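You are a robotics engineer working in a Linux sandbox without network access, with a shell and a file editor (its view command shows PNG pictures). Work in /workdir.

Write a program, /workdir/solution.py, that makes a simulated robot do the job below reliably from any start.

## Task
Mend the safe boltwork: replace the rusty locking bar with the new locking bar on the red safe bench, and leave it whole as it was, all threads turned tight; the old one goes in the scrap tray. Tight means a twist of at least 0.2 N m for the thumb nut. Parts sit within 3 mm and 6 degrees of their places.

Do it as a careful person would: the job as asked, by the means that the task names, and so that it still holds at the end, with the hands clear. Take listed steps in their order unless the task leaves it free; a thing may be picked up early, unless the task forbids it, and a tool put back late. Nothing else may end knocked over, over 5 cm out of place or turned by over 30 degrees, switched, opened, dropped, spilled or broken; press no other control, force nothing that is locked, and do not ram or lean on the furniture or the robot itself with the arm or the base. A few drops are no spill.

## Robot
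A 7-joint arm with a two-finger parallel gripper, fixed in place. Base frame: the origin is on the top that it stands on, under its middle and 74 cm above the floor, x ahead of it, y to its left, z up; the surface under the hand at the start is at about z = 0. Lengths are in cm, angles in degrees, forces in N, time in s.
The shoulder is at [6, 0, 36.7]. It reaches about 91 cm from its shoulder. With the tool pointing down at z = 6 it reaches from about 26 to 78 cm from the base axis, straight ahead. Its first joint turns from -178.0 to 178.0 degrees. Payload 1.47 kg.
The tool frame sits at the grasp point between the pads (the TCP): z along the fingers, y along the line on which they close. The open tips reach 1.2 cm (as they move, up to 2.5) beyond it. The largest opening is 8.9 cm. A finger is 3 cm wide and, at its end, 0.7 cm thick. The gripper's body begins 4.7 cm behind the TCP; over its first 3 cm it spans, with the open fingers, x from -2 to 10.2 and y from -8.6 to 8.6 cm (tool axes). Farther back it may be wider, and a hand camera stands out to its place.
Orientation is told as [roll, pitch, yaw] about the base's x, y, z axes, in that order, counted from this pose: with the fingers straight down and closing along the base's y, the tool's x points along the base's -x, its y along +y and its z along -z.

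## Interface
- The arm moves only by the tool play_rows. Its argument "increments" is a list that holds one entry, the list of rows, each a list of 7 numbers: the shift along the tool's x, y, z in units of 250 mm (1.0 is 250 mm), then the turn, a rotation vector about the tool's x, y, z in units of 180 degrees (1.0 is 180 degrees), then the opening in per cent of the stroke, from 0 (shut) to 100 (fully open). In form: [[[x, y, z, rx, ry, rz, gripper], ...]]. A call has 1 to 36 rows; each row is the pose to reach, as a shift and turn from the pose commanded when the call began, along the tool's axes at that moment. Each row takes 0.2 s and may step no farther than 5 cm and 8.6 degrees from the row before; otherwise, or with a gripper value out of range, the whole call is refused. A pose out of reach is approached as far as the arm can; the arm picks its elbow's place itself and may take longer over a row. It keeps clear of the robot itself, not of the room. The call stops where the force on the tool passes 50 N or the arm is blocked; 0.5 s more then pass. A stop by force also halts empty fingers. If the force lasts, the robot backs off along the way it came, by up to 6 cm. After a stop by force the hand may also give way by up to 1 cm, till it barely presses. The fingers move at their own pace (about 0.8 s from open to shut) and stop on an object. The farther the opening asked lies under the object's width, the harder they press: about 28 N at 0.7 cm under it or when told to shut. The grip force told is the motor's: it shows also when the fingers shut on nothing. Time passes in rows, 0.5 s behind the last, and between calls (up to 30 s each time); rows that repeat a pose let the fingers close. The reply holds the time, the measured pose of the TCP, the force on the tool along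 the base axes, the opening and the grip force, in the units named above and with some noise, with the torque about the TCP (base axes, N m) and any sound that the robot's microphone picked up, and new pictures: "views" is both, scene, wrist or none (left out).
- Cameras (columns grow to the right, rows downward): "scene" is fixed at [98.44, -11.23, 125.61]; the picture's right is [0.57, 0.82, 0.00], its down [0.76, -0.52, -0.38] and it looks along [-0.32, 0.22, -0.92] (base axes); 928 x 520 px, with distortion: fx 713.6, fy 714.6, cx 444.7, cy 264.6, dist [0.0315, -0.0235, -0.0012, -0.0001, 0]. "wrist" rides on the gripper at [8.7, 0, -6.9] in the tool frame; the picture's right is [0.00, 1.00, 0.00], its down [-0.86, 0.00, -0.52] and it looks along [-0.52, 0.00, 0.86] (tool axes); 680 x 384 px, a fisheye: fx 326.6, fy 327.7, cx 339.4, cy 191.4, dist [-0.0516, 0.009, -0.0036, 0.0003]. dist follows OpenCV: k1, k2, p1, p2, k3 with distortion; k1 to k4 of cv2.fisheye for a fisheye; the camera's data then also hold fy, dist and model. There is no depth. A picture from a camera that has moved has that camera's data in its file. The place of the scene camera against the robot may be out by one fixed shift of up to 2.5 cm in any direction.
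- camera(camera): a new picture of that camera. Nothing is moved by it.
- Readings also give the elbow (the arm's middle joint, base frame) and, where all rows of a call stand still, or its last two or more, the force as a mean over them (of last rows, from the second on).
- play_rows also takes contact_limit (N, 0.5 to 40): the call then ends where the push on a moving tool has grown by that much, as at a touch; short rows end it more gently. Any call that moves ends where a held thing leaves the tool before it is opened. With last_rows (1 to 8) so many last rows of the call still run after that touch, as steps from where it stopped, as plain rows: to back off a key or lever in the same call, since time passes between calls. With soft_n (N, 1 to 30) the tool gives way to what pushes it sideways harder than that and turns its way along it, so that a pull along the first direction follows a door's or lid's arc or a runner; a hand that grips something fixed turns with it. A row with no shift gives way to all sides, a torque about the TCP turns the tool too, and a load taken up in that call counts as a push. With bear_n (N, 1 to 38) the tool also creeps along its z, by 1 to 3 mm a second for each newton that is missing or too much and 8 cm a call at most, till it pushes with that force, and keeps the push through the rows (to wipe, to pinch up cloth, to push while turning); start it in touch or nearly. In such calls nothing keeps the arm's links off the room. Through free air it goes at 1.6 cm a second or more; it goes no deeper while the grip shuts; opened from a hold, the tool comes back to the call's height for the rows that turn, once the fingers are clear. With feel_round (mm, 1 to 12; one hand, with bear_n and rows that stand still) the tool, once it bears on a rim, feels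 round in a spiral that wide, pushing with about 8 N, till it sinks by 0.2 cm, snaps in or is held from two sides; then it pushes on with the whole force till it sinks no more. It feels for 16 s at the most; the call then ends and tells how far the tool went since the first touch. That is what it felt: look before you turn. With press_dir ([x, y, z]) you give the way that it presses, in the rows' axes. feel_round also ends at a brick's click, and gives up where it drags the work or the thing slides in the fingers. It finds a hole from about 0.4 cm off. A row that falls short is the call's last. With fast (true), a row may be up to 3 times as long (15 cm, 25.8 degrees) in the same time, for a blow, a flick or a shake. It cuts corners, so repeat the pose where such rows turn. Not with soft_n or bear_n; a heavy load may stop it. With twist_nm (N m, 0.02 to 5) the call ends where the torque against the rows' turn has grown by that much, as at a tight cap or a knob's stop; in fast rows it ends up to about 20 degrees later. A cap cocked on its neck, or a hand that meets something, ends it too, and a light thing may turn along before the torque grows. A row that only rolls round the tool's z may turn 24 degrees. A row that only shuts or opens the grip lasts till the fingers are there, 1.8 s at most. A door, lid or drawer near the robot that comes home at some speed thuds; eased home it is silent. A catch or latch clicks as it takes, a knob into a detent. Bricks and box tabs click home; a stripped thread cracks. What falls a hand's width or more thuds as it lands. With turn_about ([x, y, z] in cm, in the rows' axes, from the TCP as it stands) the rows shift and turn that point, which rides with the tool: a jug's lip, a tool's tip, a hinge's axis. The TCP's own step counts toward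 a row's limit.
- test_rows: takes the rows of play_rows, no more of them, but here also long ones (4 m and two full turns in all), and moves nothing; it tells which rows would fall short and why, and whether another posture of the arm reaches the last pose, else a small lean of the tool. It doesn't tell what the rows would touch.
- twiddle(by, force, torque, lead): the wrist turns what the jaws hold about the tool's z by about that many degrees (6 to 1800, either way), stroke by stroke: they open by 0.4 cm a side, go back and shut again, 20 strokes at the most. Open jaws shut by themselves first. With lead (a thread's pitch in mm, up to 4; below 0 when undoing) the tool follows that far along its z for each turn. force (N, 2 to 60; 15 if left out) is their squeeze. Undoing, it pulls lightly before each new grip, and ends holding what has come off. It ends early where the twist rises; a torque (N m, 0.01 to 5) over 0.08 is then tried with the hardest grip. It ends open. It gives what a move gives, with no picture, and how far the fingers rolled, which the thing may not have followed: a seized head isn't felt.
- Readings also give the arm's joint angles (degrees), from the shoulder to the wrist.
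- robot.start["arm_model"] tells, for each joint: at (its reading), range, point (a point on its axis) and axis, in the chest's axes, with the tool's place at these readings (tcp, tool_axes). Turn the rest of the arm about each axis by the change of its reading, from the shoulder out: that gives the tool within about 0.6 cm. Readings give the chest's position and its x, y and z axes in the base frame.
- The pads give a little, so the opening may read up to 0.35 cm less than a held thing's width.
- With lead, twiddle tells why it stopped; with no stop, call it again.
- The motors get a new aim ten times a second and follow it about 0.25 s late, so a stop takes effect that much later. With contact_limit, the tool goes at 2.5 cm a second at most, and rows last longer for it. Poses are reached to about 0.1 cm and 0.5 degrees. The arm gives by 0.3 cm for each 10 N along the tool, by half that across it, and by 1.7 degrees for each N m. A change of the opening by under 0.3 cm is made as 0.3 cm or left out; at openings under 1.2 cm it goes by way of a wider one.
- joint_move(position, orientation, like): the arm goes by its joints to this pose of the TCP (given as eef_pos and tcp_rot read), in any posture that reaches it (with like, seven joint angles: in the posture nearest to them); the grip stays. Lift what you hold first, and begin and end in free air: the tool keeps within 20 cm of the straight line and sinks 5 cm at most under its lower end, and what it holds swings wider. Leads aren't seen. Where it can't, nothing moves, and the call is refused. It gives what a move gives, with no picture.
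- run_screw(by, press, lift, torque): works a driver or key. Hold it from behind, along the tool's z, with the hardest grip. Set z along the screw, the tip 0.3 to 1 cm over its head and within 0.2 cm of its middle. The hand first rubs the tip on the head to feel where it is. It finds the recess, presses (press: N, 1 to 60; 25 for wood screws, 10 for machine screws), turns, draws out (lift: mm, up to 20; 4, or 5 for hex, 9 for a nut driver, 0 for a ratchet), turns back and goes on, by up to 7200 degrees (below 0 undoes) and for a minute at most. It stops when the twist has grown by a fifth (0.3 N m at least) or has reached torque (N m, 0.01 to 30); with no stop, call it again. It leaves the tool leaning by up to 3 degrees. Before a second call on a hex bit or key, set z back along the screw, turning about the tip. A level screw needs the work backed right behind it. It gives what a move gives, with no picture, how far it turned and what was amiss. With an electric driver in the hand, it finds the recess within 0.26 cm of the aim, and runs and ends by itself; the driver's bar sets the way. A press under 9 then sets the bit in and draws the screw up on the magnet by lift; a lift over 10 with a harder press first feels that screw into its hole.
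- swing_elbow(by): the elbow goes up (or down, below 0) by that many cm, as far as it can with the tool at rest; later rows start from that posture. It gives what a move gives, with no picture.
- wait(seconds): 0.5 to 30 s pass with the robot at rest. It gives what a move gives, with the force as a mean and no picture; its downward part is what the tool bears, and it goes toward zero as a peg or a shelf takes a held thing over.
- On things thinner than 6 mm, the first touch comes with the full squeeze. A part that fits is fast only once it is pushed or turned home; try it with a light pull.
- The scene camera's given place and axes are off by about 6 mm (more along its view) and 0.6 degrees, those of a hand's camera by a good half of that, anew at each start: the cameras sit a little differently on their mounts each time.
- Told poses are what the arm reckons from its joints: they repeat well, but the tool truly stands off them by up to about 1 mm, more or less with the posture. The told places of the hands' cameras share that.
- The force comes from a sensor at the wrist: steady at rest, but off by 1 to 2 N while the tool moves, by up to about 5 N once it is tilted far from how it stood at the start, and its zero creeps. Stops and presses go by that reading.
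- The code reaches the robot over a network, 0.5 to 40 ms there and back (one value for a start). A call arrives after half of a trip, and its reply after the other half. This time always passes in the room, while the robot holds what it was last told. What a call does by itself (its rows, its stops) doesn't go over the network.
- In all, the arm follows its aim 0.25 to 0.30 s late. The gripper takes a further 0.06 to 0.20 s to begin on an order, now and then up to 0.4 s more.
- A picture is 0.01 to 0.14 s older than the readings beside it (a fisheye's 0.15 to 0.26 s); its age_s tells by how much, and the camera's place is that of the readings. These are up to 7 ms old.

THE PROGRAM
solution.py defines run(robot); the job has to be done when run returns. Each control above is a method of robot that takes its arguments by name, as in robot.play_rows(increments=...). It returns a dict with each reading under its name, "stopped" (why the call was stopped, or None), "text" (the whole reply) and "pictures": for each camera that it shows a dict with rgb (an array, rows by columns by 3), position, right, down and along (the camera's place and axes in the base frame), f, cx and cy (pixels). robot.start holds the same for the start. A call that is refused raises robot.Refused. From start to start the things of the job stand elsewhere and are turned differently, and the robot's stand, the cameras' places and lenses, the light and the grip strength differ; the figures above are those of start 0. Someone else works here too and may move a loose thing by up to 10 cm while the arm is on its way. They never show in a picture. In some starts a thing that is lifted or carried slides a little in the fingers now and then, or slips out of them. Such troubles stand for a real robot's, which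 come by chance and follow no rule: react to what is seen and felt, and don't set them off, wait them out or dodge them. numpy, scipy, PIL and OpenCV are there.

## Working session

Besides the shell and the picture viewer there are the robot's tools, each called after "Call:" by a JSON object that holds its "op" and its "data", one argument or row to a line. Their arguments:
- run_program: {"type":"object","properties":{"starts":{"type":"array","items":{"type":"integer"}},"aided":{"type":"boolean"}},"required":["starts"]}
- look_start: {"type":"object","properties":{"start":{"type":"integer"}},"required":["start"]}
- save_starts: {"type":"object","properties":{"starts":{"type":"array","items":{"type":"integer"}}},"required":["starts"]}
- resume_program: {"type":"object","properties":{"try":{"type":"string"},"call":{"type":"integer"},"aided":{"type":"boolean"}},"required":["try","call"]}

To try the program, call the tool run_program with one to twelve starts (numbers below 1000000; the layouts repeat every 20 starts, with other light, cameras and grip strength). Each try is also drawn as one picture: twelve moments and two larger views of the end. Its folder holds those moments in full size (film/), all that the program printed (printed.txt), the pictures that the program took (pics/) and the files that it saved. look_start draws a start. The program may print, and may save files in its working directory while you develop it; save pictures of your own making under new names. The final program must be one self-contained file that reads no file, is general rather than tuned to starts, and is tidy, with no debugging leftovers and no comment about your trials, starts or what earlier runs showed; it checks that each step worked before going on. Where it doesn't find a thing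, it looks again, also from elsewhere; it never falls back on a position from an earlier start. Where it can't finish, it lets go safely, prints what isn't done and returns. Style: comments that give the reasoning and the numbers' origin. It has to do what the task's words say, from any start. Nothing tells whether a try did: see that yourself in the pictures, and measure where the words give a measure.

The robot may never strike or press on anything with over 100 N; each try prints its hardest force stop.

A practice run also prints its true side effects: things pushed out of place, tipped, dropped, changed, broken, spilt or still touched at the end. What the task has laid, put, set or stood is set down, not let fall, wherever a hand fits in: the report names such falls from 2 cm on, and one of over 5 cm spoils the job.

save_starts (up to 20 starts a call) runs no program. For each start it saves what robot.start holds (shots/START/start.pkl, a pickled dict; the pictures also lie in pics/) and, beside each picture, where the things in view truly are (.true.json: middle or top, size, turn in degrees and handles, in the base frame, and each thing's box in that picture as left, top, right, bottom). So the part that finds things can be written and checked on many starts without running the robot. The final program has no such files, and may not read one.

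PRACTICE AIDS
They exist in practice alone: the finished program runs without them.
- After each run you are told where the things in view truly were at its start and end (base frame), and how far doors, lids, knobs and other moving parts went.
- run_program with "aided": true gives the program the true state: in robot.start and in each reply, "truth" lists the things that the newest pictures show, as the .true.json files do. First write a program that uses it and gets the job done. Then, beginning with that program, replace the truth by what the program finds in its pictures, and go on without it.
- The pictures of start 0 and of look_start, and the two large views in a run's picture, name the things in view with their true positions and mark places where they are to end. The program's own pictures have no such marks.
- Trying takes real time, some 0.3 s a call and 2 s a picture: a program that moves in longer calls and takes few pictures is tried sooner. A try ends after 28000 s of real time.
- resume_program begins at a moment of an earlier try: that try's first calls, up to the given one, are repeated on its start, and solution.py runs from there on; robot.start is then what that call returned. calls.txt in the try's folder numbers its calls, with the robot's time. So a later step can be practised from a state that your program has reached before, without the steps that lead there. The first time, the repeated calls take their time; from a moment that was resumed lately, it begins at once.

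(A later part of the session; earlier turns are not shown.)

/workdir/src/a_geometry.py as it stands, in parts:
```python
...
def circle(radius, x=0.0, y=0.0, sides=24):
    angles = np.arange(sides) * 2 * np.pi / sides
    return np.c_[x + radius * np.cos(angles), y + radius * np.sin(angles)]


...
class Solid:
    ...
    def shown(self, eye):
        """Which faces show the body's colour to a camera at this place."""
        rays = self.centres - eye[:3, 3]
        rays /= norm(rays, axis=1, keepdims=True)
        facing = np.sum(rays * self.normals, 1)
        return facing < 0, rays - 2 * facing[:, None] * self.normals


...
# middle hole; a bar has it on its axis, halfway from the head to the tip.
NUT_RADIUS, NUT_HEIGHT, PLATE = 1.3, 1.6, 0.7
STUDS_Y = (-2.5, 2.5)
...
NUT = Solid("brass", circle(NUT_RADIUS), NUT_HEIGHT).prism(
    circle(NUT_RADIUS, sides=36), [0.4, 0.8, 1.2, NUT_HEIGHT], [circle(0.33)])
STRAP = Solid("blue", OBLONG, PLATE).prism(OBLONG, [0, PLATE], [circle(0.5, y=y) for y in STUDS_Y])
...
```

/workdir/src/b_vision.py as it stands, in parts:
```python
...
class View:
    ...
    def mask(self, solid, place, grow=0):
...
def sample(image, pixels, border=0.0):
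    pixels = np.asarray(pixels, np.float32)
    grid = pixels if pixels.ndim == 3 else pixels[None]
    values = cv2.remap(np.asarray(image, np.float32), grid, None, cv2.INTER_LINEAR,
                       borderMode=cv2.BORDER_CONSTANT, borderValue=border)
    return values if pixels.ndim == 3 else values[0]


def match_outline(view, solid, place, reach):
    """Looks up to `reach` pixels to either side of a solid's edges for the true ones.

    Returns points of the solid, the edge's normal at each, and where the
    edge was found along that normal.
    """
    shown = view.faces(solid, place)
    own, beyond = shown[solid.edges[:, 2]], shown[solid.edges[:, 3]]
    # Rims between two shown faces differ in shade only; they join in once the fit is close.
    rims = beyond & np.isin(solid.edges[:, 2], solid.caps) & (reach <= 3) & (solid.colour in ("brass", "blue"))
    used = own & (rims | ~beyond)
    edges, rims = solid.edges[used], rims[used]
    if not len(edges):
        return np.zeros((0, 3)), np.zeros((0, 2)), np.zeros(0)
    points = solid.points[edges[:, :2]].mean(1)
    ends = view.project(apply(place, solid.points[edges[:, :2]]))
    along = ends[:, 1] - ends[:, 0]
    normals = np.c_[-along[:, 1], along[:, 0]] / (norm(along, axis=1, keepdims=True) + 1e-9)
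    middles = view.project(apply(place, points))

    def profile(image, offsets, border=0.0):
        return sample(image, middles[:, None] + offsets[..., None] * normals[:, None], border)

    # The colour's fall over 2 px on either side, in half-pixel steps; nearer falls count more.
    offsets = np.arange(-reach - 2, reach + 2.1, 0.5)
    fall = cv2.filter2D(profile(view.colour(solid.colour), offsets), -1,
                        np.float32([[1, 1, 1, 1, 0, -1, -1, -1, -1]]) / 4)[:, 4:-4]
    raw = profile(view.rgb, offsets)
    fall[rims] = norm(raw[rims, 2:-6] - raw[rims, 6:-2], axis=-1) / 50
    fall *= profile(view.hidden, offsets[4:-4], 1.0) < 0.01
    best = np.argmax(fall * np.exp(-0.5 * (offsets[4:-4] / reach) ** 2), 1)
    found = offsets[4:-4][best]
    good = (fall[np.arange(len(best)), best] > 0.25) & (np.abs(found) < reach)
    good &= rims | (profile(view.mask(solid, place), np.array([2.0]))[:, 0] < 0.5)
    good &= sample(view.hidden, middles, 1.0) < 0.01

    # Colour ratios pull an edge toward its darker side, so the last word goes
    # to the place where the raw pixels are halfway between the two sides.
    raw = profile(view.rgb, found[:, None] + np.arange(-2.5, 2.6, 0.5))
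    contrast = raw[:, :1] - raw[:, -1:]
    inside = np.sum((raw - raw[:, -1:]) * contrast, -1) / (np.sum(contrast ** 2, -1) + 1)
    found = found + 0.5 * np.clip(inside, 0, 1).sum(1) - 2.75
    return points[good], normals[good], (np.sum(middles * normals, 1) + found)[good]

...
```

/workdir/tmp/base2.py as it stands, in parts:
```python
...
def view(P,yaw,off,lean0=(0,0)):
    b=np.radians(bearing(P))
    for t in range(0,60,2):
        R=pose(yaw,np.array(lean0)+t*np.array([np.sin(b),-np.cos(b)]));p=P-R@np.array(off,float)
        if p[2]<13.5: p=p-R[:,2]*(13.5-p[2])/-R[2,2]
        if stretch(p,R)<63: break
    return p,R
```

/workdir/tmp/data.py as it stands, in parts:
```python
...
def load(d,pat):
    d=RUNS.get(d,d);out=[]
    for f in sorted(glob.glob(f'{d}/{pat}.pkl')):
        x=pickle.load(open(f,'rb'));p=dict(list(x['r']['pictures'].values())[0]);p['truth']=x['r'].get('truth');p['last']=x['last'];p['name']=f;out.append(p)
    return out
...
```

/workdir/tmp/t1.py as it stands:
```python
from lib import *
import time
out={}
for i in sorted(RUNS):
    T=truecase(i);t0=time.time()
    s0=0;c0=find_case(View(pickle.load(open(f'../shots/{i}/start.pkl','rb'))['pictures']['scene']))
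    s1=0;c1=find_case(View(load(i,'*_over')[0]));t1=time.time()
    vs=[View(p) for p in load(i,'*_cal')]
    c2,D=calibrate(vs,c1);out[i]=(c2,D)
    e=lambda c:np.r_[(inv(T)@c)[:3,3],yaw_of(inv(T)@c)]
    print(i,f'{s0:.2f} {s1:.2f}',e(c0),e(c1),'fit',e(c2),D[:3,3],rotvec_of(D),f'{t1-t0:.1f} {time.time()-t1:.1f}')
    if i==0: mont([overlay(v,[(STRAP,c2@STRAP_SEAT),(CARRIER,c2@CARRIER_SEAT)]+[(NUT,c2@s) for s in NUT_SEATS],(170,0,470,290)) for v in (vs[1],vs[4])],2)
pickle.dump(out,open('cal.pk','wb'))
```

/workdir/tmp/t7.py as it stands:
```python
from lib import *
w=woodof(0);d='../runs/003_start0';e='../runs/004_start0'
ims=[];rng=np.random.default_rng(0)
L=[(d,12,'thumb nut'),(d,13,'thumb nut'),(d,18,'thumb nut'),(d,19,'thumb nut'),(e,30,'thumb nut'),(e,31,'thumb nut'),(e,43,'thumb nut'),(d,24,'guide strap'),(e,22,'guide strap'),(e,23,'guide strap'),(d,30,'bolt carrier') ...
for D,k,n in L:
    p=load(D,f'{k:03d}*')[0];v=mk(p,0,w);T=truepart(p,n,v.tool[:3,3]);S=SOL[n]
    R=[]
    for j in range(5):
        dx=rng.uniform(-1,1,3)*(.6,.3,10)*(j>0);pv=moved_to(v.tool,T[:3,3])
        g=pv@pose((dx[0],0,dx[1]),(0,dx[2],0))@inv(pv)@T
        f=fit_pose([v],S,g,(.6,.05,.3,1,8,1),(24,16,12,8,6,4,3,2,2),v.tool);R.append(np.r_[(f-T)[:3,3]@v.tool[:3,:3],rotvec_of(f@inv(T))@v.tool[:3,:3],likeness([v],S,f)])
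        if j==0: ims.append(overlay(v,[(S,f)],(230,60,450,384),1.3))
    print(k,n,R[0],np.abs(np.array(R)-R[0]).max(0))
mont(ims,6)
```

```bash
cd /workdir && python - <<'E'
p='src/a_geometry.py';s=open(p).read()
s=s.replace("[0.4, 0.8, 1.2, NUT_HEIGHT], [circle(0.33)]","[0.42, 0.8, 1.2, NUT_HEIGHT], [circle(0.41)]").replace("PLATE = 1.3, 1.6","PLATE = 1.28, 1.6")
open(p,'w').write(s)
p='src/b_vision.py';s=open(p).read()
a=s.index('    own, beyond = shown');b=s.index('    if not len(edges):')
s=s[:a]+'''    own, beyond = shown[solid.edges[:, 2]], shown[solid.edges[:, 3]]
    # The rim of a nut's or plate's top may differ from the side below it in
    # shade only; such edges join in once the fit is close.
    rims = np.isin(solid.edges[:, 2], solid.caps) & (reach <= 4) & (solid.colour in ("brass", "blue"))
    used = own & (rims | ~beyond)
    edges, rims = solid.edges[used], rims[used]
'''+s[b:]
s=s.replace('''    # The colour's fall over''','''    within = profile(view.mask(solid, place), np.array([2.0]))[:, 0] > 0.5
    rims &= within
    # The colour's fall over''')
s=s.replace('''    good &= rims | (profile(view.mask(solid, place), np.array([2.0]))[:, 0] < 0.5)
    good &= sample(view.hidden, middles, 1.0) < 0.01
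''','''    good &= (rims | ~within) & (sample(view.hidden, middles, 1.0) < 0.01)
''')
open(p,'w').write(s)
E
cd tmp; python t1.py | sed 's/.*fit//' ; python t7.py
```

```text
 [-0.06 -0.04 -0.02  0.09] [ 0.29  0.24 -0.09] [-0.1   0.39  0.33] 3.0 0.5
 [-0.02 -0.08 -0.01  0.57] [0.08 0.4  0.  ] [-0.53  0.33 -0.37] 2.9 0.4
 [-0.04 -0.03 -0.02 -0.42] [ 0.08 -0.37 -0.15] [-0.06 -0.22  0.6 ] 2.7 0.4
 [ 0.01 -0.07 -0.03 -0.44] [-0.05 -0.24 -0.26] [-0.28 -0.2   0.14] 2.7 0.4
 [-0.05 -0.07  0.01 -0.17] [ 0.26  0.01 -0.16] [-0.53 -0.03  0.12] 2.7 0.4
 [-0.07  0.05 -0.01 -0.04] [ 0.27 -0.32  0.19] [ 0.01  0.09 -0.02] 2.8 0.4
 [ 0.04 -0.04 -0.01 -0.11] [-0.03 -0.24  0.09] [-0.03  0.12  0.45] 2.7 0.4
 [ 0.04 -0.02 -0.    0.33] [-0.14 -0.28 -0.16] [-0.22 -0.02 -0.28] 2.7 0.4
 [-0.08 -0.07 -0.01 -0.08] [ 0.05 -0.01 -1.06] [ 0.18 -0.05  0.31] 2.7 0.4
 [-0.01 -0.01 -0.02 -0.18] [ 0.08  0.1  -0.64] [-0.1  -0.01  0.16] 2.8 0.4
 [ 0.06 -0.04 -0.01 -0.24] [0.53 0.5  0.08] [0.18 0.23 0.03] 2.9 0.4
 [-0.   -0.03 -0.02 -0.41] [ 0.01 -0.22  0.12] [ 0.12 -0.31  0.24] 2.9 0.4
 [-0.03  0.05 -0.01  0.16] [ 0.19 -0.25  0.39] [ 0.03  0.36 -0.35] 2.8 0.4
 [-0.04 -0.03 -0.02 -0.48] [ 0.13 -0.2  -0.62] [-0.14 -0.35  0.56] 2.8 0.4
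 [ 0.08  0.06 -0.05  0.3 ] [-0.17  0.21  0.71] [-0.14 -0.17 -0.25] 2.7 0.4
 [-0.06  0.03 -0.02 -0.1 ] [ 0.03 -0.53 -0.19] [-0.18  0.11  0.08] 2.5 0.4
12 thumb nut [-0.18  0.01  0.14  0.12 -3.47  0.    0.8 ] [0.57 0.01 0.42 0.09 5.06 0.01 0.04]
13 thumb nut [-0.17  0.03  0.07  0.25 -0.59  0.    0.88] [0.07 0.   0.05 0.04 1.91 0.   0.  ]
18 thumb nut [-0.17 -0.02  0.08 -0.22 -2.11 -0.    0.81] [0.04 0.   0.04 0.   0.44 0.   0.  ]
19 thumb nut [-0.16  0.03  0.08  0.24  0.5  -0.    0.88] [0.13 0.01 0.1  0.07 2.05 0.   0.  ]
30 thumb nut [-0.22  0.03  0.09  0.21 -0.16  0.    0.75] [0.11 0.   0.09 0.03 0.86 0.   0.01]
31 thumb nut [-0.19  0.04  0.11  0.41 -1.56  0.    0.83] [0.47 0.01 0.38 0.13 3.29 0.01 0.04]
43 thumb nut [-0.02  0.02 -0.01  0.2  -1.03  0.    0.77] [0.29 0.   0.24 0.05 1.79 0.   0.02]
24 guide strap [-0.01  0.05 -0.    0.21 -0.02  0.01  0.9 ] [0.01 0.   0.01 0.01 0.08 0.   0.  ]
22 guide strap [-0.07  0.02  0.08  0.03 -0.17  0.01  0.91] [0.01 0.   0.01 0.01 0.03 0.   0.  ]
23 guide strap [-0.05  0.08  0.05  0.31  0.42 -0.12  0.9 ] [0.01 0.   0.01 0.01 0.06 0.   0.01]
30 bolt carrier [-0.07  0.02 -0.05 -0.3   0.06  0.08  0.89] [0.01 0.   0.01 0.02 0.08 0.01 0.  ]
14 bolt carrier [-0.05  0.04  0.02 -0.21  0.25 -0.05  0.95] [0.   0.   0.   0.02 0.02 0.01 0.  ]
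15 bolt carrier [-0.07  0.02  0.01 -0.03  0.37 -0.16  0.89] [0.01 0.   0.01 0.02 0.06 0.01 0.  ]
37 rusty locking bar [-0.11  0.04  0.08  0.17 -0.16  0.01  0.8 ] [0.01 0.   0.02 0.01 0.22 0.01 0.  ]
38 rusty locking bar [-0.04  0.02  0.01  0.17  0.26 -0.06  0.84] [0.02 0.   0.04 0.02 0.44 0.01 0.02]
5 locking bar [-0.06  0.03 -0.04  0.05  0.13 -0.3   0.3 ] [0.09 0.01 0.12 0.05 1.13 0.12 0.03]
7 locking bar [-0.08  0.03  0.07  0.14 -0.17 -0.37  0.21] [0.28 0.   0.3  0.06 3.44 0.37 0.02]
```

```bash
cd /workdir && python - <<'E'
import pickle
s=pickle.load(open('shots/0/start.pkl','rb'));print(s.keys());print(s['arm_model']);print(s['text'][-400:])
for i in range(20):
    s=pickle.load(open(f'shots/{i}/start.pkl','rb'));print(i,s['eef_pos'],s['tcp_rot'],s['joint angles'],s['arm_model']['joints'][1]['point'] if 'joints' in s['arm_model'] else '',s['chest position'])
E
sed -n '/def run/,$p' runs/004_start0/solution.py; grep -n "tw\|check" runs/004_start0/printed.txt | cut -c1-420 | head -12
```

```text
dict_keys(['stopped', 'text', 'time_s', 'eef_pos', 'tcp_rot', 'ft_force', 'ft_torque', 'width', 'grip_force', 'joint angles', 'elbow', 'chest position', 'chest axes', 'pictures', 'arm_model'])
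{'at': [95.53, -33.56, -61.68, 122.04, -29.99, 77.29, -134.35], 'range': [[-175.0, 175.0], [-116.0, 118.0], [-175.0, 175.0], [-3.0, 181.0], [-175.0, 175.0], [-95.0, 178.0], [-175.0, 175.0]], 'point': [[6.0, 0.0, 0.0], [6.0, 0.0, 0.0], [7.56, -16.12, 24.42], [11.96, -13.61, 25.8], [39.12, 8.63, 24.82], [39.12, 8.63, 24.82], [44.45, 14.05, 15.12]], 'axis': [[0.0, 0.0, 1.0], [-0.9953, -0.0963, 0.0], [0.0533, -0.5502, 0.8333], [-0.5428, 0.6845, 0.4866], [0.6822, 0.6973, -0.2199], [-0.715, 0.6991, -0.0013], [0.001, -0.0008, -1.0]], 'slides': [False, False, False, False, False, False, False], 'tcp': [44.46, 14.04, 0.14], 'tool_axes': [[-1.0, 0.0001, -0.001], [0.0001, 1.0, -0.0008], [0.001, -0.0008, -1.0]]}
time_s: 0.0
eef_pos: [44.46, 14.06, 36.84]
tcp_rot: [0.0, -0.1, 0.0]
ft_force: [-0.1, 0.0, 0.0]
ft_torque: [0.01, -0.01, 0.0]
width: 8.88
grip_force: 0.1
joint angles: [95.5, -33.6, -61.7, 122.0, -30.0, 77.3, -134.4]
elbow: [11.99, -13.59, 62.5]
chest position: [-0.0, -0.01, 36.7]
chest axes: [[1.0, 0.0004, 0.0], [-0.0004, 1.0, 0.0], [0.0, 0.0, 1.0]]
0 [44.46, 14.06, 36.84] [0.0, -0.1, 0.0] [95.5, -33.6, -61.7, 122.0, -30.0, 77.3, -134.4]  [-0.0, -0.01, 36.7]
1 [-16.52, 50.6, 38.14] [0.0, 0.0, -0.2] [108.8, 15.1, 6.1, 89.1, -1.6, 75.9, -64.7]  [0.01, -0.0, 36.68]
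2 [39.93, 4.72, 35.96] [0.0, 0.0, 0.0] [80.0, -51.7, -52.7, 133.4, -38.8, 85.5, -135.4]  [0.02, 0.02, 36.7]
3 [25.85, 30.38, 29.3] [0.0, 0.0, 0.0] [50.2, -18.5, 6.3, 141.4, 2.3, 57.0, -125.1]  [0.0, 0.01, 36.68]
4 [45.09, -10.41, 36.67] [0.0, 0.0, 0.1] [-100.4, -47.3, 63.8, 121.7, 41.4, 85.5, 129.6]  [0.02, 0.02, 36.69]
5 [46.0, 4.79, 35.34] [-0.1, 0.0, 0.0] [89.7, -44.6, -64.4, 124.0, -39.8, 81.6, -139.4]  [0.01, -0.0, 36.69]
6 [13.5, 35.1, 36.02] [0.1, 0.0, -0.1] [70.7, -22.9, 6.2, 133.8, 2.7, 69.0, -104.4]  [-0.01, -0.0, 36.69]
7 [45.83, 6.65, 29.67] [0.0, 0.0, 0.0] [87.7, -35.1, -69.1, 131.3, -35.6, 67.3, -141.8]  [-0.0, 0.0, 36.7]
8 [44.79, 11.69, 31.79] [0.0, 0.0, 0.0] [93.4, -34.5, -66.3, 128.9, -33.5, 70.2, -135.8]  [-0.02, 0.0, 36.72]
9 [16.78, 33.6, 34.27] [0.0, 0.0, 0.0] [65.0, -23.4, 6.3, 137.1, 2.8, 66.3, -110.3]  [0.0, -0.0, 36.71]
10 [40.06, -12.84, 35.01] [0.0, 0.0, 0.1] [-26.7, -21.4, 5.3, 134.2, 2.1, 67.1, 157.4]  [0.02, 0.01, 36.68]
11 [45.54, -8.5, 28.8] [0.0, 0.0, 0.1] [-101.2, -54.6, 72.2, 129.9, 52.1, 79.6, 126.7]  [0.01, -0.0, 36.67]
12 [44.82, 29.02, 33.92] [0.0, 0.0, 0.0] [29.6, 2.5, 7.3, 112.1, -0.3, 65.5, -143.0]  [0.02, 0.02, 36.69]
13 [45.63, -7.74, 35.27] [0.0, 0.0, 0.0] [-98.1, -50.4, 65.0, 123.3, 44.5, 85.6, 131.4]  [-0.0, -0.0, 36.7]
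14 [27.49, 33.09, 32.97] [0.0, 0.0, 0.0] [50.9, -14.4, 5.7, 131.5, 1.6, 62.9, -124.3]  [-0.01, -0.0, 36.69]
15 [-12.13, 51.77, 28.3] [0.0, 0.0, 0.0] [103.7, 17.2, 6.3, 102.5, -2.2, 60.4, -69.2]  [0.0, -0.0, 36.7]
16 [19.83, 35.41, 29.37] [0.0, 0.0, 0.1] [61.3, -15.0, 7.0, 138.2, 2.2, 56.8, -113.2]  [-0.01, -0.01, 36.71]
17 [17.04, -40.35, 34.85] [-0.1, 0.0, 0.1] [-78.8, -10.6, 3.8, 124.8, 0.8, 65.8, 104.6]  [0.01, -0.02, 36.71]
18 [5.51, -37.95, 32.37] [0.0, 0.0, 0.1] [-96.9, -17.0, 5.7, 134.9, 1.9, 62.1, 87.6]  [-0.01, -0.0, 36.7]
19 [26.46, -39.8, 38.61] [-0.1, -0.1, -0.1] [-64.8, -6.1, 1.9, 114.0, 0.2, 72.0, 117.1]  [-0.0, -0.01, 36.69]
def run(robot):
    a=Arm(robot)
    o=np.array([61.1,18.7,0]);C=rz(45)
    W=lambda *p:o+C@np.array(p,float)
    O=lambda y,t=0:C@rz(y)@ry(t)@R0
    def tr(n):
        print([ (t['centre'],t['yaw'],t['tilt']) for t in a.pic('tr')['truth'] if t['name']==n])
    def pick(p,R,z,w0,w1):
        a.move([*p[:2],15],R,w=w0);a.pic('over');a.move([*p[:2],9]);a.pic('over');a.move([*p[:2],z],contact_limit=4);a.show('down');a.pic('at');a.move(w=w1);a.show('grip');a.pic('grip');a.move([*p[:2],15]);a.pic('held')
    def put(p,R,w0,z):
        a.move([*p[:2],15],R);a.move([*p[:2],z+2.6],hold=2);a.pic('pre');a.move([*p[:2],z-.5],step=.2,contact_limit=5);a.show('put');a.pic('put')
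        if w0: a.move(w=w0);a.move([*p[:2],15])
    a.move(W(-6,0,20));a.jmove(W(-7,-10,25),O(180))
    pick(np.array([65.5,4.4,0])-rz(65)@[.3,0,0],O(200),2.75,3.4,1.2);a.pic('sc','scene')
    put(W(-3.5,0,0),O(180),3.4,7.95);tr('locking bar')
    pick(np.array([75.5,-3.7,0])-rz(45)@[.4,0,0],O(180),2.6,3.6,1.2)
    put(W(-10.6,0,0),O(180),3.4,9.8);tr('bolt carrier')
    pick(np.array([63.3,-11.6,0]),O(180),2.6,3.6,1.4)
    put(W(0,0,0),O(90),3.6,9.9);tr('guide strap')
    for p,y in (((61.1,-3.8),-2.5),((56.9,-8.2),2.5)):
        pick(p,O(180),2.8,4,1.8)
        put(W(0,y,0),O(90),0,11.2);tr('thumb nut')
        if y>0:
            a.move(hold=10,bear_n=6,feel_round=4);a.show('feel');a.sync();tr('thumb nut')
        for k in range(5):
            a.call('twiddle',by=1800,lead=1.25,force=25,torque=0.35);a.show('tw');a.sync();tr('thumb nut')
            if a.last['stopped']: break
        a.move(w=1.8);a.show('g')
        a.move(R=a.cR@rz(12),turn=1,twist_nm=0.3);a.show('check');tr('thumb nut')
        a.move(w=4);a.move(a.cp+[0,0,5])
        a.jmove(W(-7,-10,20),O(180))
17:tw t 640.6 [62.92, 16.85, 11.26] err [ 0.06 -0.05 -0.33] [ 6.00e-01  1.00e-01 -1.21e+02] F [-0.5, 0.0, -0.1] T [-0.01, -0.07, 0.01] w 3.88 0.0 J [ 41  44 -29  97  28  46 165]  ['mean force: [-0.53, 0.13, -0.07]', 'fingers rolled: 1020.0', 'strokes: 7']
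19:tw t 702.2 [62.97, 16.87, 11.19] err [ 0.05  0.02 -0.07] [-0.1 -0.4 -0.1] F [-0.2, 0.2, -0.2] T [-0.04, -0.04, 0.0] w 3.88 0.0 J [ 42  44 -30  97  30  45 164]  ['mean force: [-0.26, 0.06, -0.23]', 'fingers rolled: 900.0', 'strokes: 6']
21:tw t 737.7 [62.81, 16.89, 11.11] err [-0.16  0.02 -0.08] [ -2.   -0.4 137.1] F [-0.3, 0.1, -0.1] T [-0.03, -0.05, 0.0] w 3.85 0.1 J [20 40 -4 98  4 42 43] the twist at the wrist rose to the torque asked for ['mean force: [-0.23, 0.12, -0.1]', 'fingers rolled: 270.0', 'strokes: 4']
24:check t 740.5 [62.8, 16.9, 11.11] err [0. 0. 0.] [0. 0. 0.] F [0.1, 0.3, 0.0] T [-0.06, -0.03, 0.08] w 2.45 21.4 J [20 40 -4 98  4 42 44] stopped in row 3: the torque grew by the amount asked; the commanded pose is now the measured one 
30:feel t 768.0 [59.31, 20.4, 11.39] err [0. 0. 0.] [0. 0. 0.] F [0.2, -0.1, -0.5] T [-0.06, 0.0, 0.01] w 2.6 26.9 J [ 52  43 -36 103  34  45  44] stopped in row 11: it sank and bears again, or is held from two sides; the commanded pose is now the measured one ['mean force: [-0.53, -0.54, 4.98]', 'the tool went since the first touch: [-0.03, -0.01, -0.1]']
32:tw t 831.4 [59.28, 20.4, 11.0] err [-0.03  0.   -0.39] [   1.6   -0.3 -130.8] F [0.1, 0.3, -0.1] T [-0.05, 0.01, 0.0] w 3.85 0.0 J [ 54  43 -37 103  35  44 175]  ['mean force: [0.06, 0.22, -0.14]', 'fingers rolled: 1030.0', 'strokes: 7']
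34:tw t 893.6 [59.4, 20.42, 10.66] err [ 0.12  0.02 -0.34] [-0.2 -0.   9.8] F [0.0, -0.1, 0.1] T [0.01, 0.0, 0.01] w 3.92 0.0 J [ 50  42 -32 103  31  43 167]  ['mean force: [0.05, -0.16, -0.08]', 'fingers rolled: 890.0', 'strokes: 6']
36:tw t 928.9 [59.41, 20.42, 10.56] err [ 0.01  0.   -0.1 ] [ -3.8   1.1 166.5] F [0.1, -0.1, 0.2] T [0.01, 0.02, 0.0] w 3.6 0.1 J [ 20  37   1 105  -2  37  22] the twist at the wrist rose to the torque asked for ['mean force: [0.2, -0.05, 0.19]', 'fingers rolled: 245.0', 'strokes: 4']
39:check t 931.5 [59.42, 20.41, 10.57] err [0. 0. 0.] [0. 0. 0.] F [0.2, 0.1, 0.0] T [0.04, 0.0, -0.09] w 2.4 22.1 J [ 20  37   1 105  -2  37  22] stopped in row 3: the torque grew by the amount asked; the commanded pose is now the measured one 
```

```bash
cd /workdir && df -h . | tail -1; du -sh runs/004_start0 runs/004_start0/pics runs/004_start0/film; ls runs/004_start0/pics | head -5; ls runs/005_start0/pics | head -6; head -5 runs/004_start0/calls.txt | cut -c1-200; grep -n "^put\|^down\|^grip" runs/004_start0/printed.txt | cut -c1-230
```

```text
/dev/vda        252G  1.9G   80G   3% /
61M	runs/004_start0
145_wrist.json
145_wrist.png
149_wrist.json
149_wrist.png
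151_wrist.json
000_scene.json
000_scene.png
000_wrist.json
000_wrist.png
004_wrist.json
004_wrist.png
1 1.0 s play_rows
2 3.8 s joint_move
3 3.8 s camera
4 3.8 s camera
5 5.2 s play_rows
1:down t 508.6 [65.49, 4.05, 2.94] err [0. 0. 0.] [0. 0. 0.] F [-0.5, -0.3, 0.4] T [0.02, -0.05, 0.01] w 3.4 0.3 J [-11  52  16  94 -22  37 -48] stopped in row 2: TOUCH 
2:grip t 510.4 [65.38, 4.14, 2.92] err [-0.11  0.09 -0.02] [ 0.1 -0.   0. ] F [-0.5, -0.2, 0.1] T [0.14, -0.18, -0.01] w 2.0 28.1 J [-11  52  16  94 -22  37 -48]  ['mean force: [-0.52, -0.08, 0.35]']
3:put t 518.4 [58.62, 16.26, 8.16] err [0. 0. 0.] [0. 0. 0.] F [0.9, -0.8, -2.6] T [-0.02, -0.09, -0.05] w 2.0 27.8 J [  2  39  16 108 -18  35 -16] stopped in row 15: TOUCH 
5:down t 527.0 [75.07, -3.98, 2.58] err [-0.15  0.   -0.02] [-0.  0.  0.] F [-0.6, 0.0, 0.1] T [-0.01, -0.1, 0.0] w 3.4 0.0 J [-10  72  12  55 -14  54 -42]  
6:grip t 528.7 [75.06, -3.99, 2.57] err [-0.16 -0.01 -0.03] [-0.1  0.1 -0.1] F [-0.7, -0.1, 0.0] T [-0.05, -0.15, -0.01] w 2.0 27.6 J [-10  72  12  55 -14  54 -42]  ['mean force: [-0.62, -0.14, 0.18]']
7:put t 537.3 [53.54, 11.23, 9.8] err [0. 0. 0.] [0. 0. 0.] F [-0.1, -0.6, -1.7] T [-0.03, -0.06, 0.01] w 2.0 27.8 J [ -5  28  18 124 -16  31 -20] stopped in row 16: TOUCH 
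9:down t 545.5 [63.25, -11.58, 2.6] err [-0.05  0.02 -0.  ] [-0.2 -0.2 -0.1] F [-0.7, 0.1, 0.1] T [-0.01, -0.11, 0.0] w 3.65 0.0 J [-21  50  10  98 -14  34 -47]  
10:grip t 546.7 [63.24, -11.58, 2.59] err [-0.06  0.02 -0.01] [-0.2 -0.2 -0.1] F [-0.8, 0.0, 0.2] T [0.01, -0.14, 0.01] w 2.2 22.2 J [-21  50  10  98 -14  33 -47]  ['mean force: [-0.75, 0.14, 0.22]']
11:put t 556.4 [61.08, 18.73, 9.86] err [0. 0. 0.] [0. 0. 0.] F [-0.7, -0.3, 0.4] T [0.05, 0.03, -0.04] w 2.2 22.8 J [ 19  40   0 101   0  39  64] stopped in row 16: TOUCH 
13:down t 565.7 [60.96, -3.85, 2.85] err [-0.14 -0.05  0.05] [ 0.1 -0.1 -0.2] F [-0.5, 0.0, 0.0] T [0.0, -0.08, 0.0] w 3.95 0.0 J [-13  45   9 107 -14  29 -40]  
14:grip t 567.4 [60.96, -3.86, 2.86] err [-0.14 -0.06  0.06] [-0.  -0.1 -0.2] F [-0.5, 0.0, 0.1] T [0.01, -0.08, 0.01] w 2.6 27.8 J [-13  45   9 107 -14  29 -40]  ['mean force: [-0.59, -0.03, 0.22]']
15:put t 576.5 [62.86, 16.9, 11.59] err [0. 0. 0.] [0. 0. 0.] F [-0.5, 0.1, 0.2] T [-0.04, -0.04, 0.0] w 2.6 27.3 J [18 40 -1 97  1 43 61] stopped in row 14: TOUCH 
26:down t 750.8 [56.9, -8.2, 2.8] err [0. 0. 0.] [ 0.1 -0.1 -0.2] F [-0.2, 0.2, -0.1] T [-0.03, -0.03, 0.0] w 3.95 0.0 J [ 11  43 -19 114  29  27 -74]  
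27:grip t 752.5 [56.89, -8.19, 2.78] err [-0.01  0.01 -0.02] [ 0.1 -0.  -0.2] F [-0.2, 0.3, -0.1] T [-0.05, -0.04, 0.0] w 2.6 27.5 J [ 11  43 -19 114  29  27 -74]  ['mean force: [-0.28, 0.37, -0.14]']
28:put t 761.2 [59.32, 20.41, 11.49] err [0. 0. 0.] [0. 0. 0.] F [-1.2, -0.9, 0.5] T [-0.04, 0.01, 0.0] w 2.6 27.1 J [ 53  43 -36 102  34  46  44] stopped in row 13: TOUCH 
```

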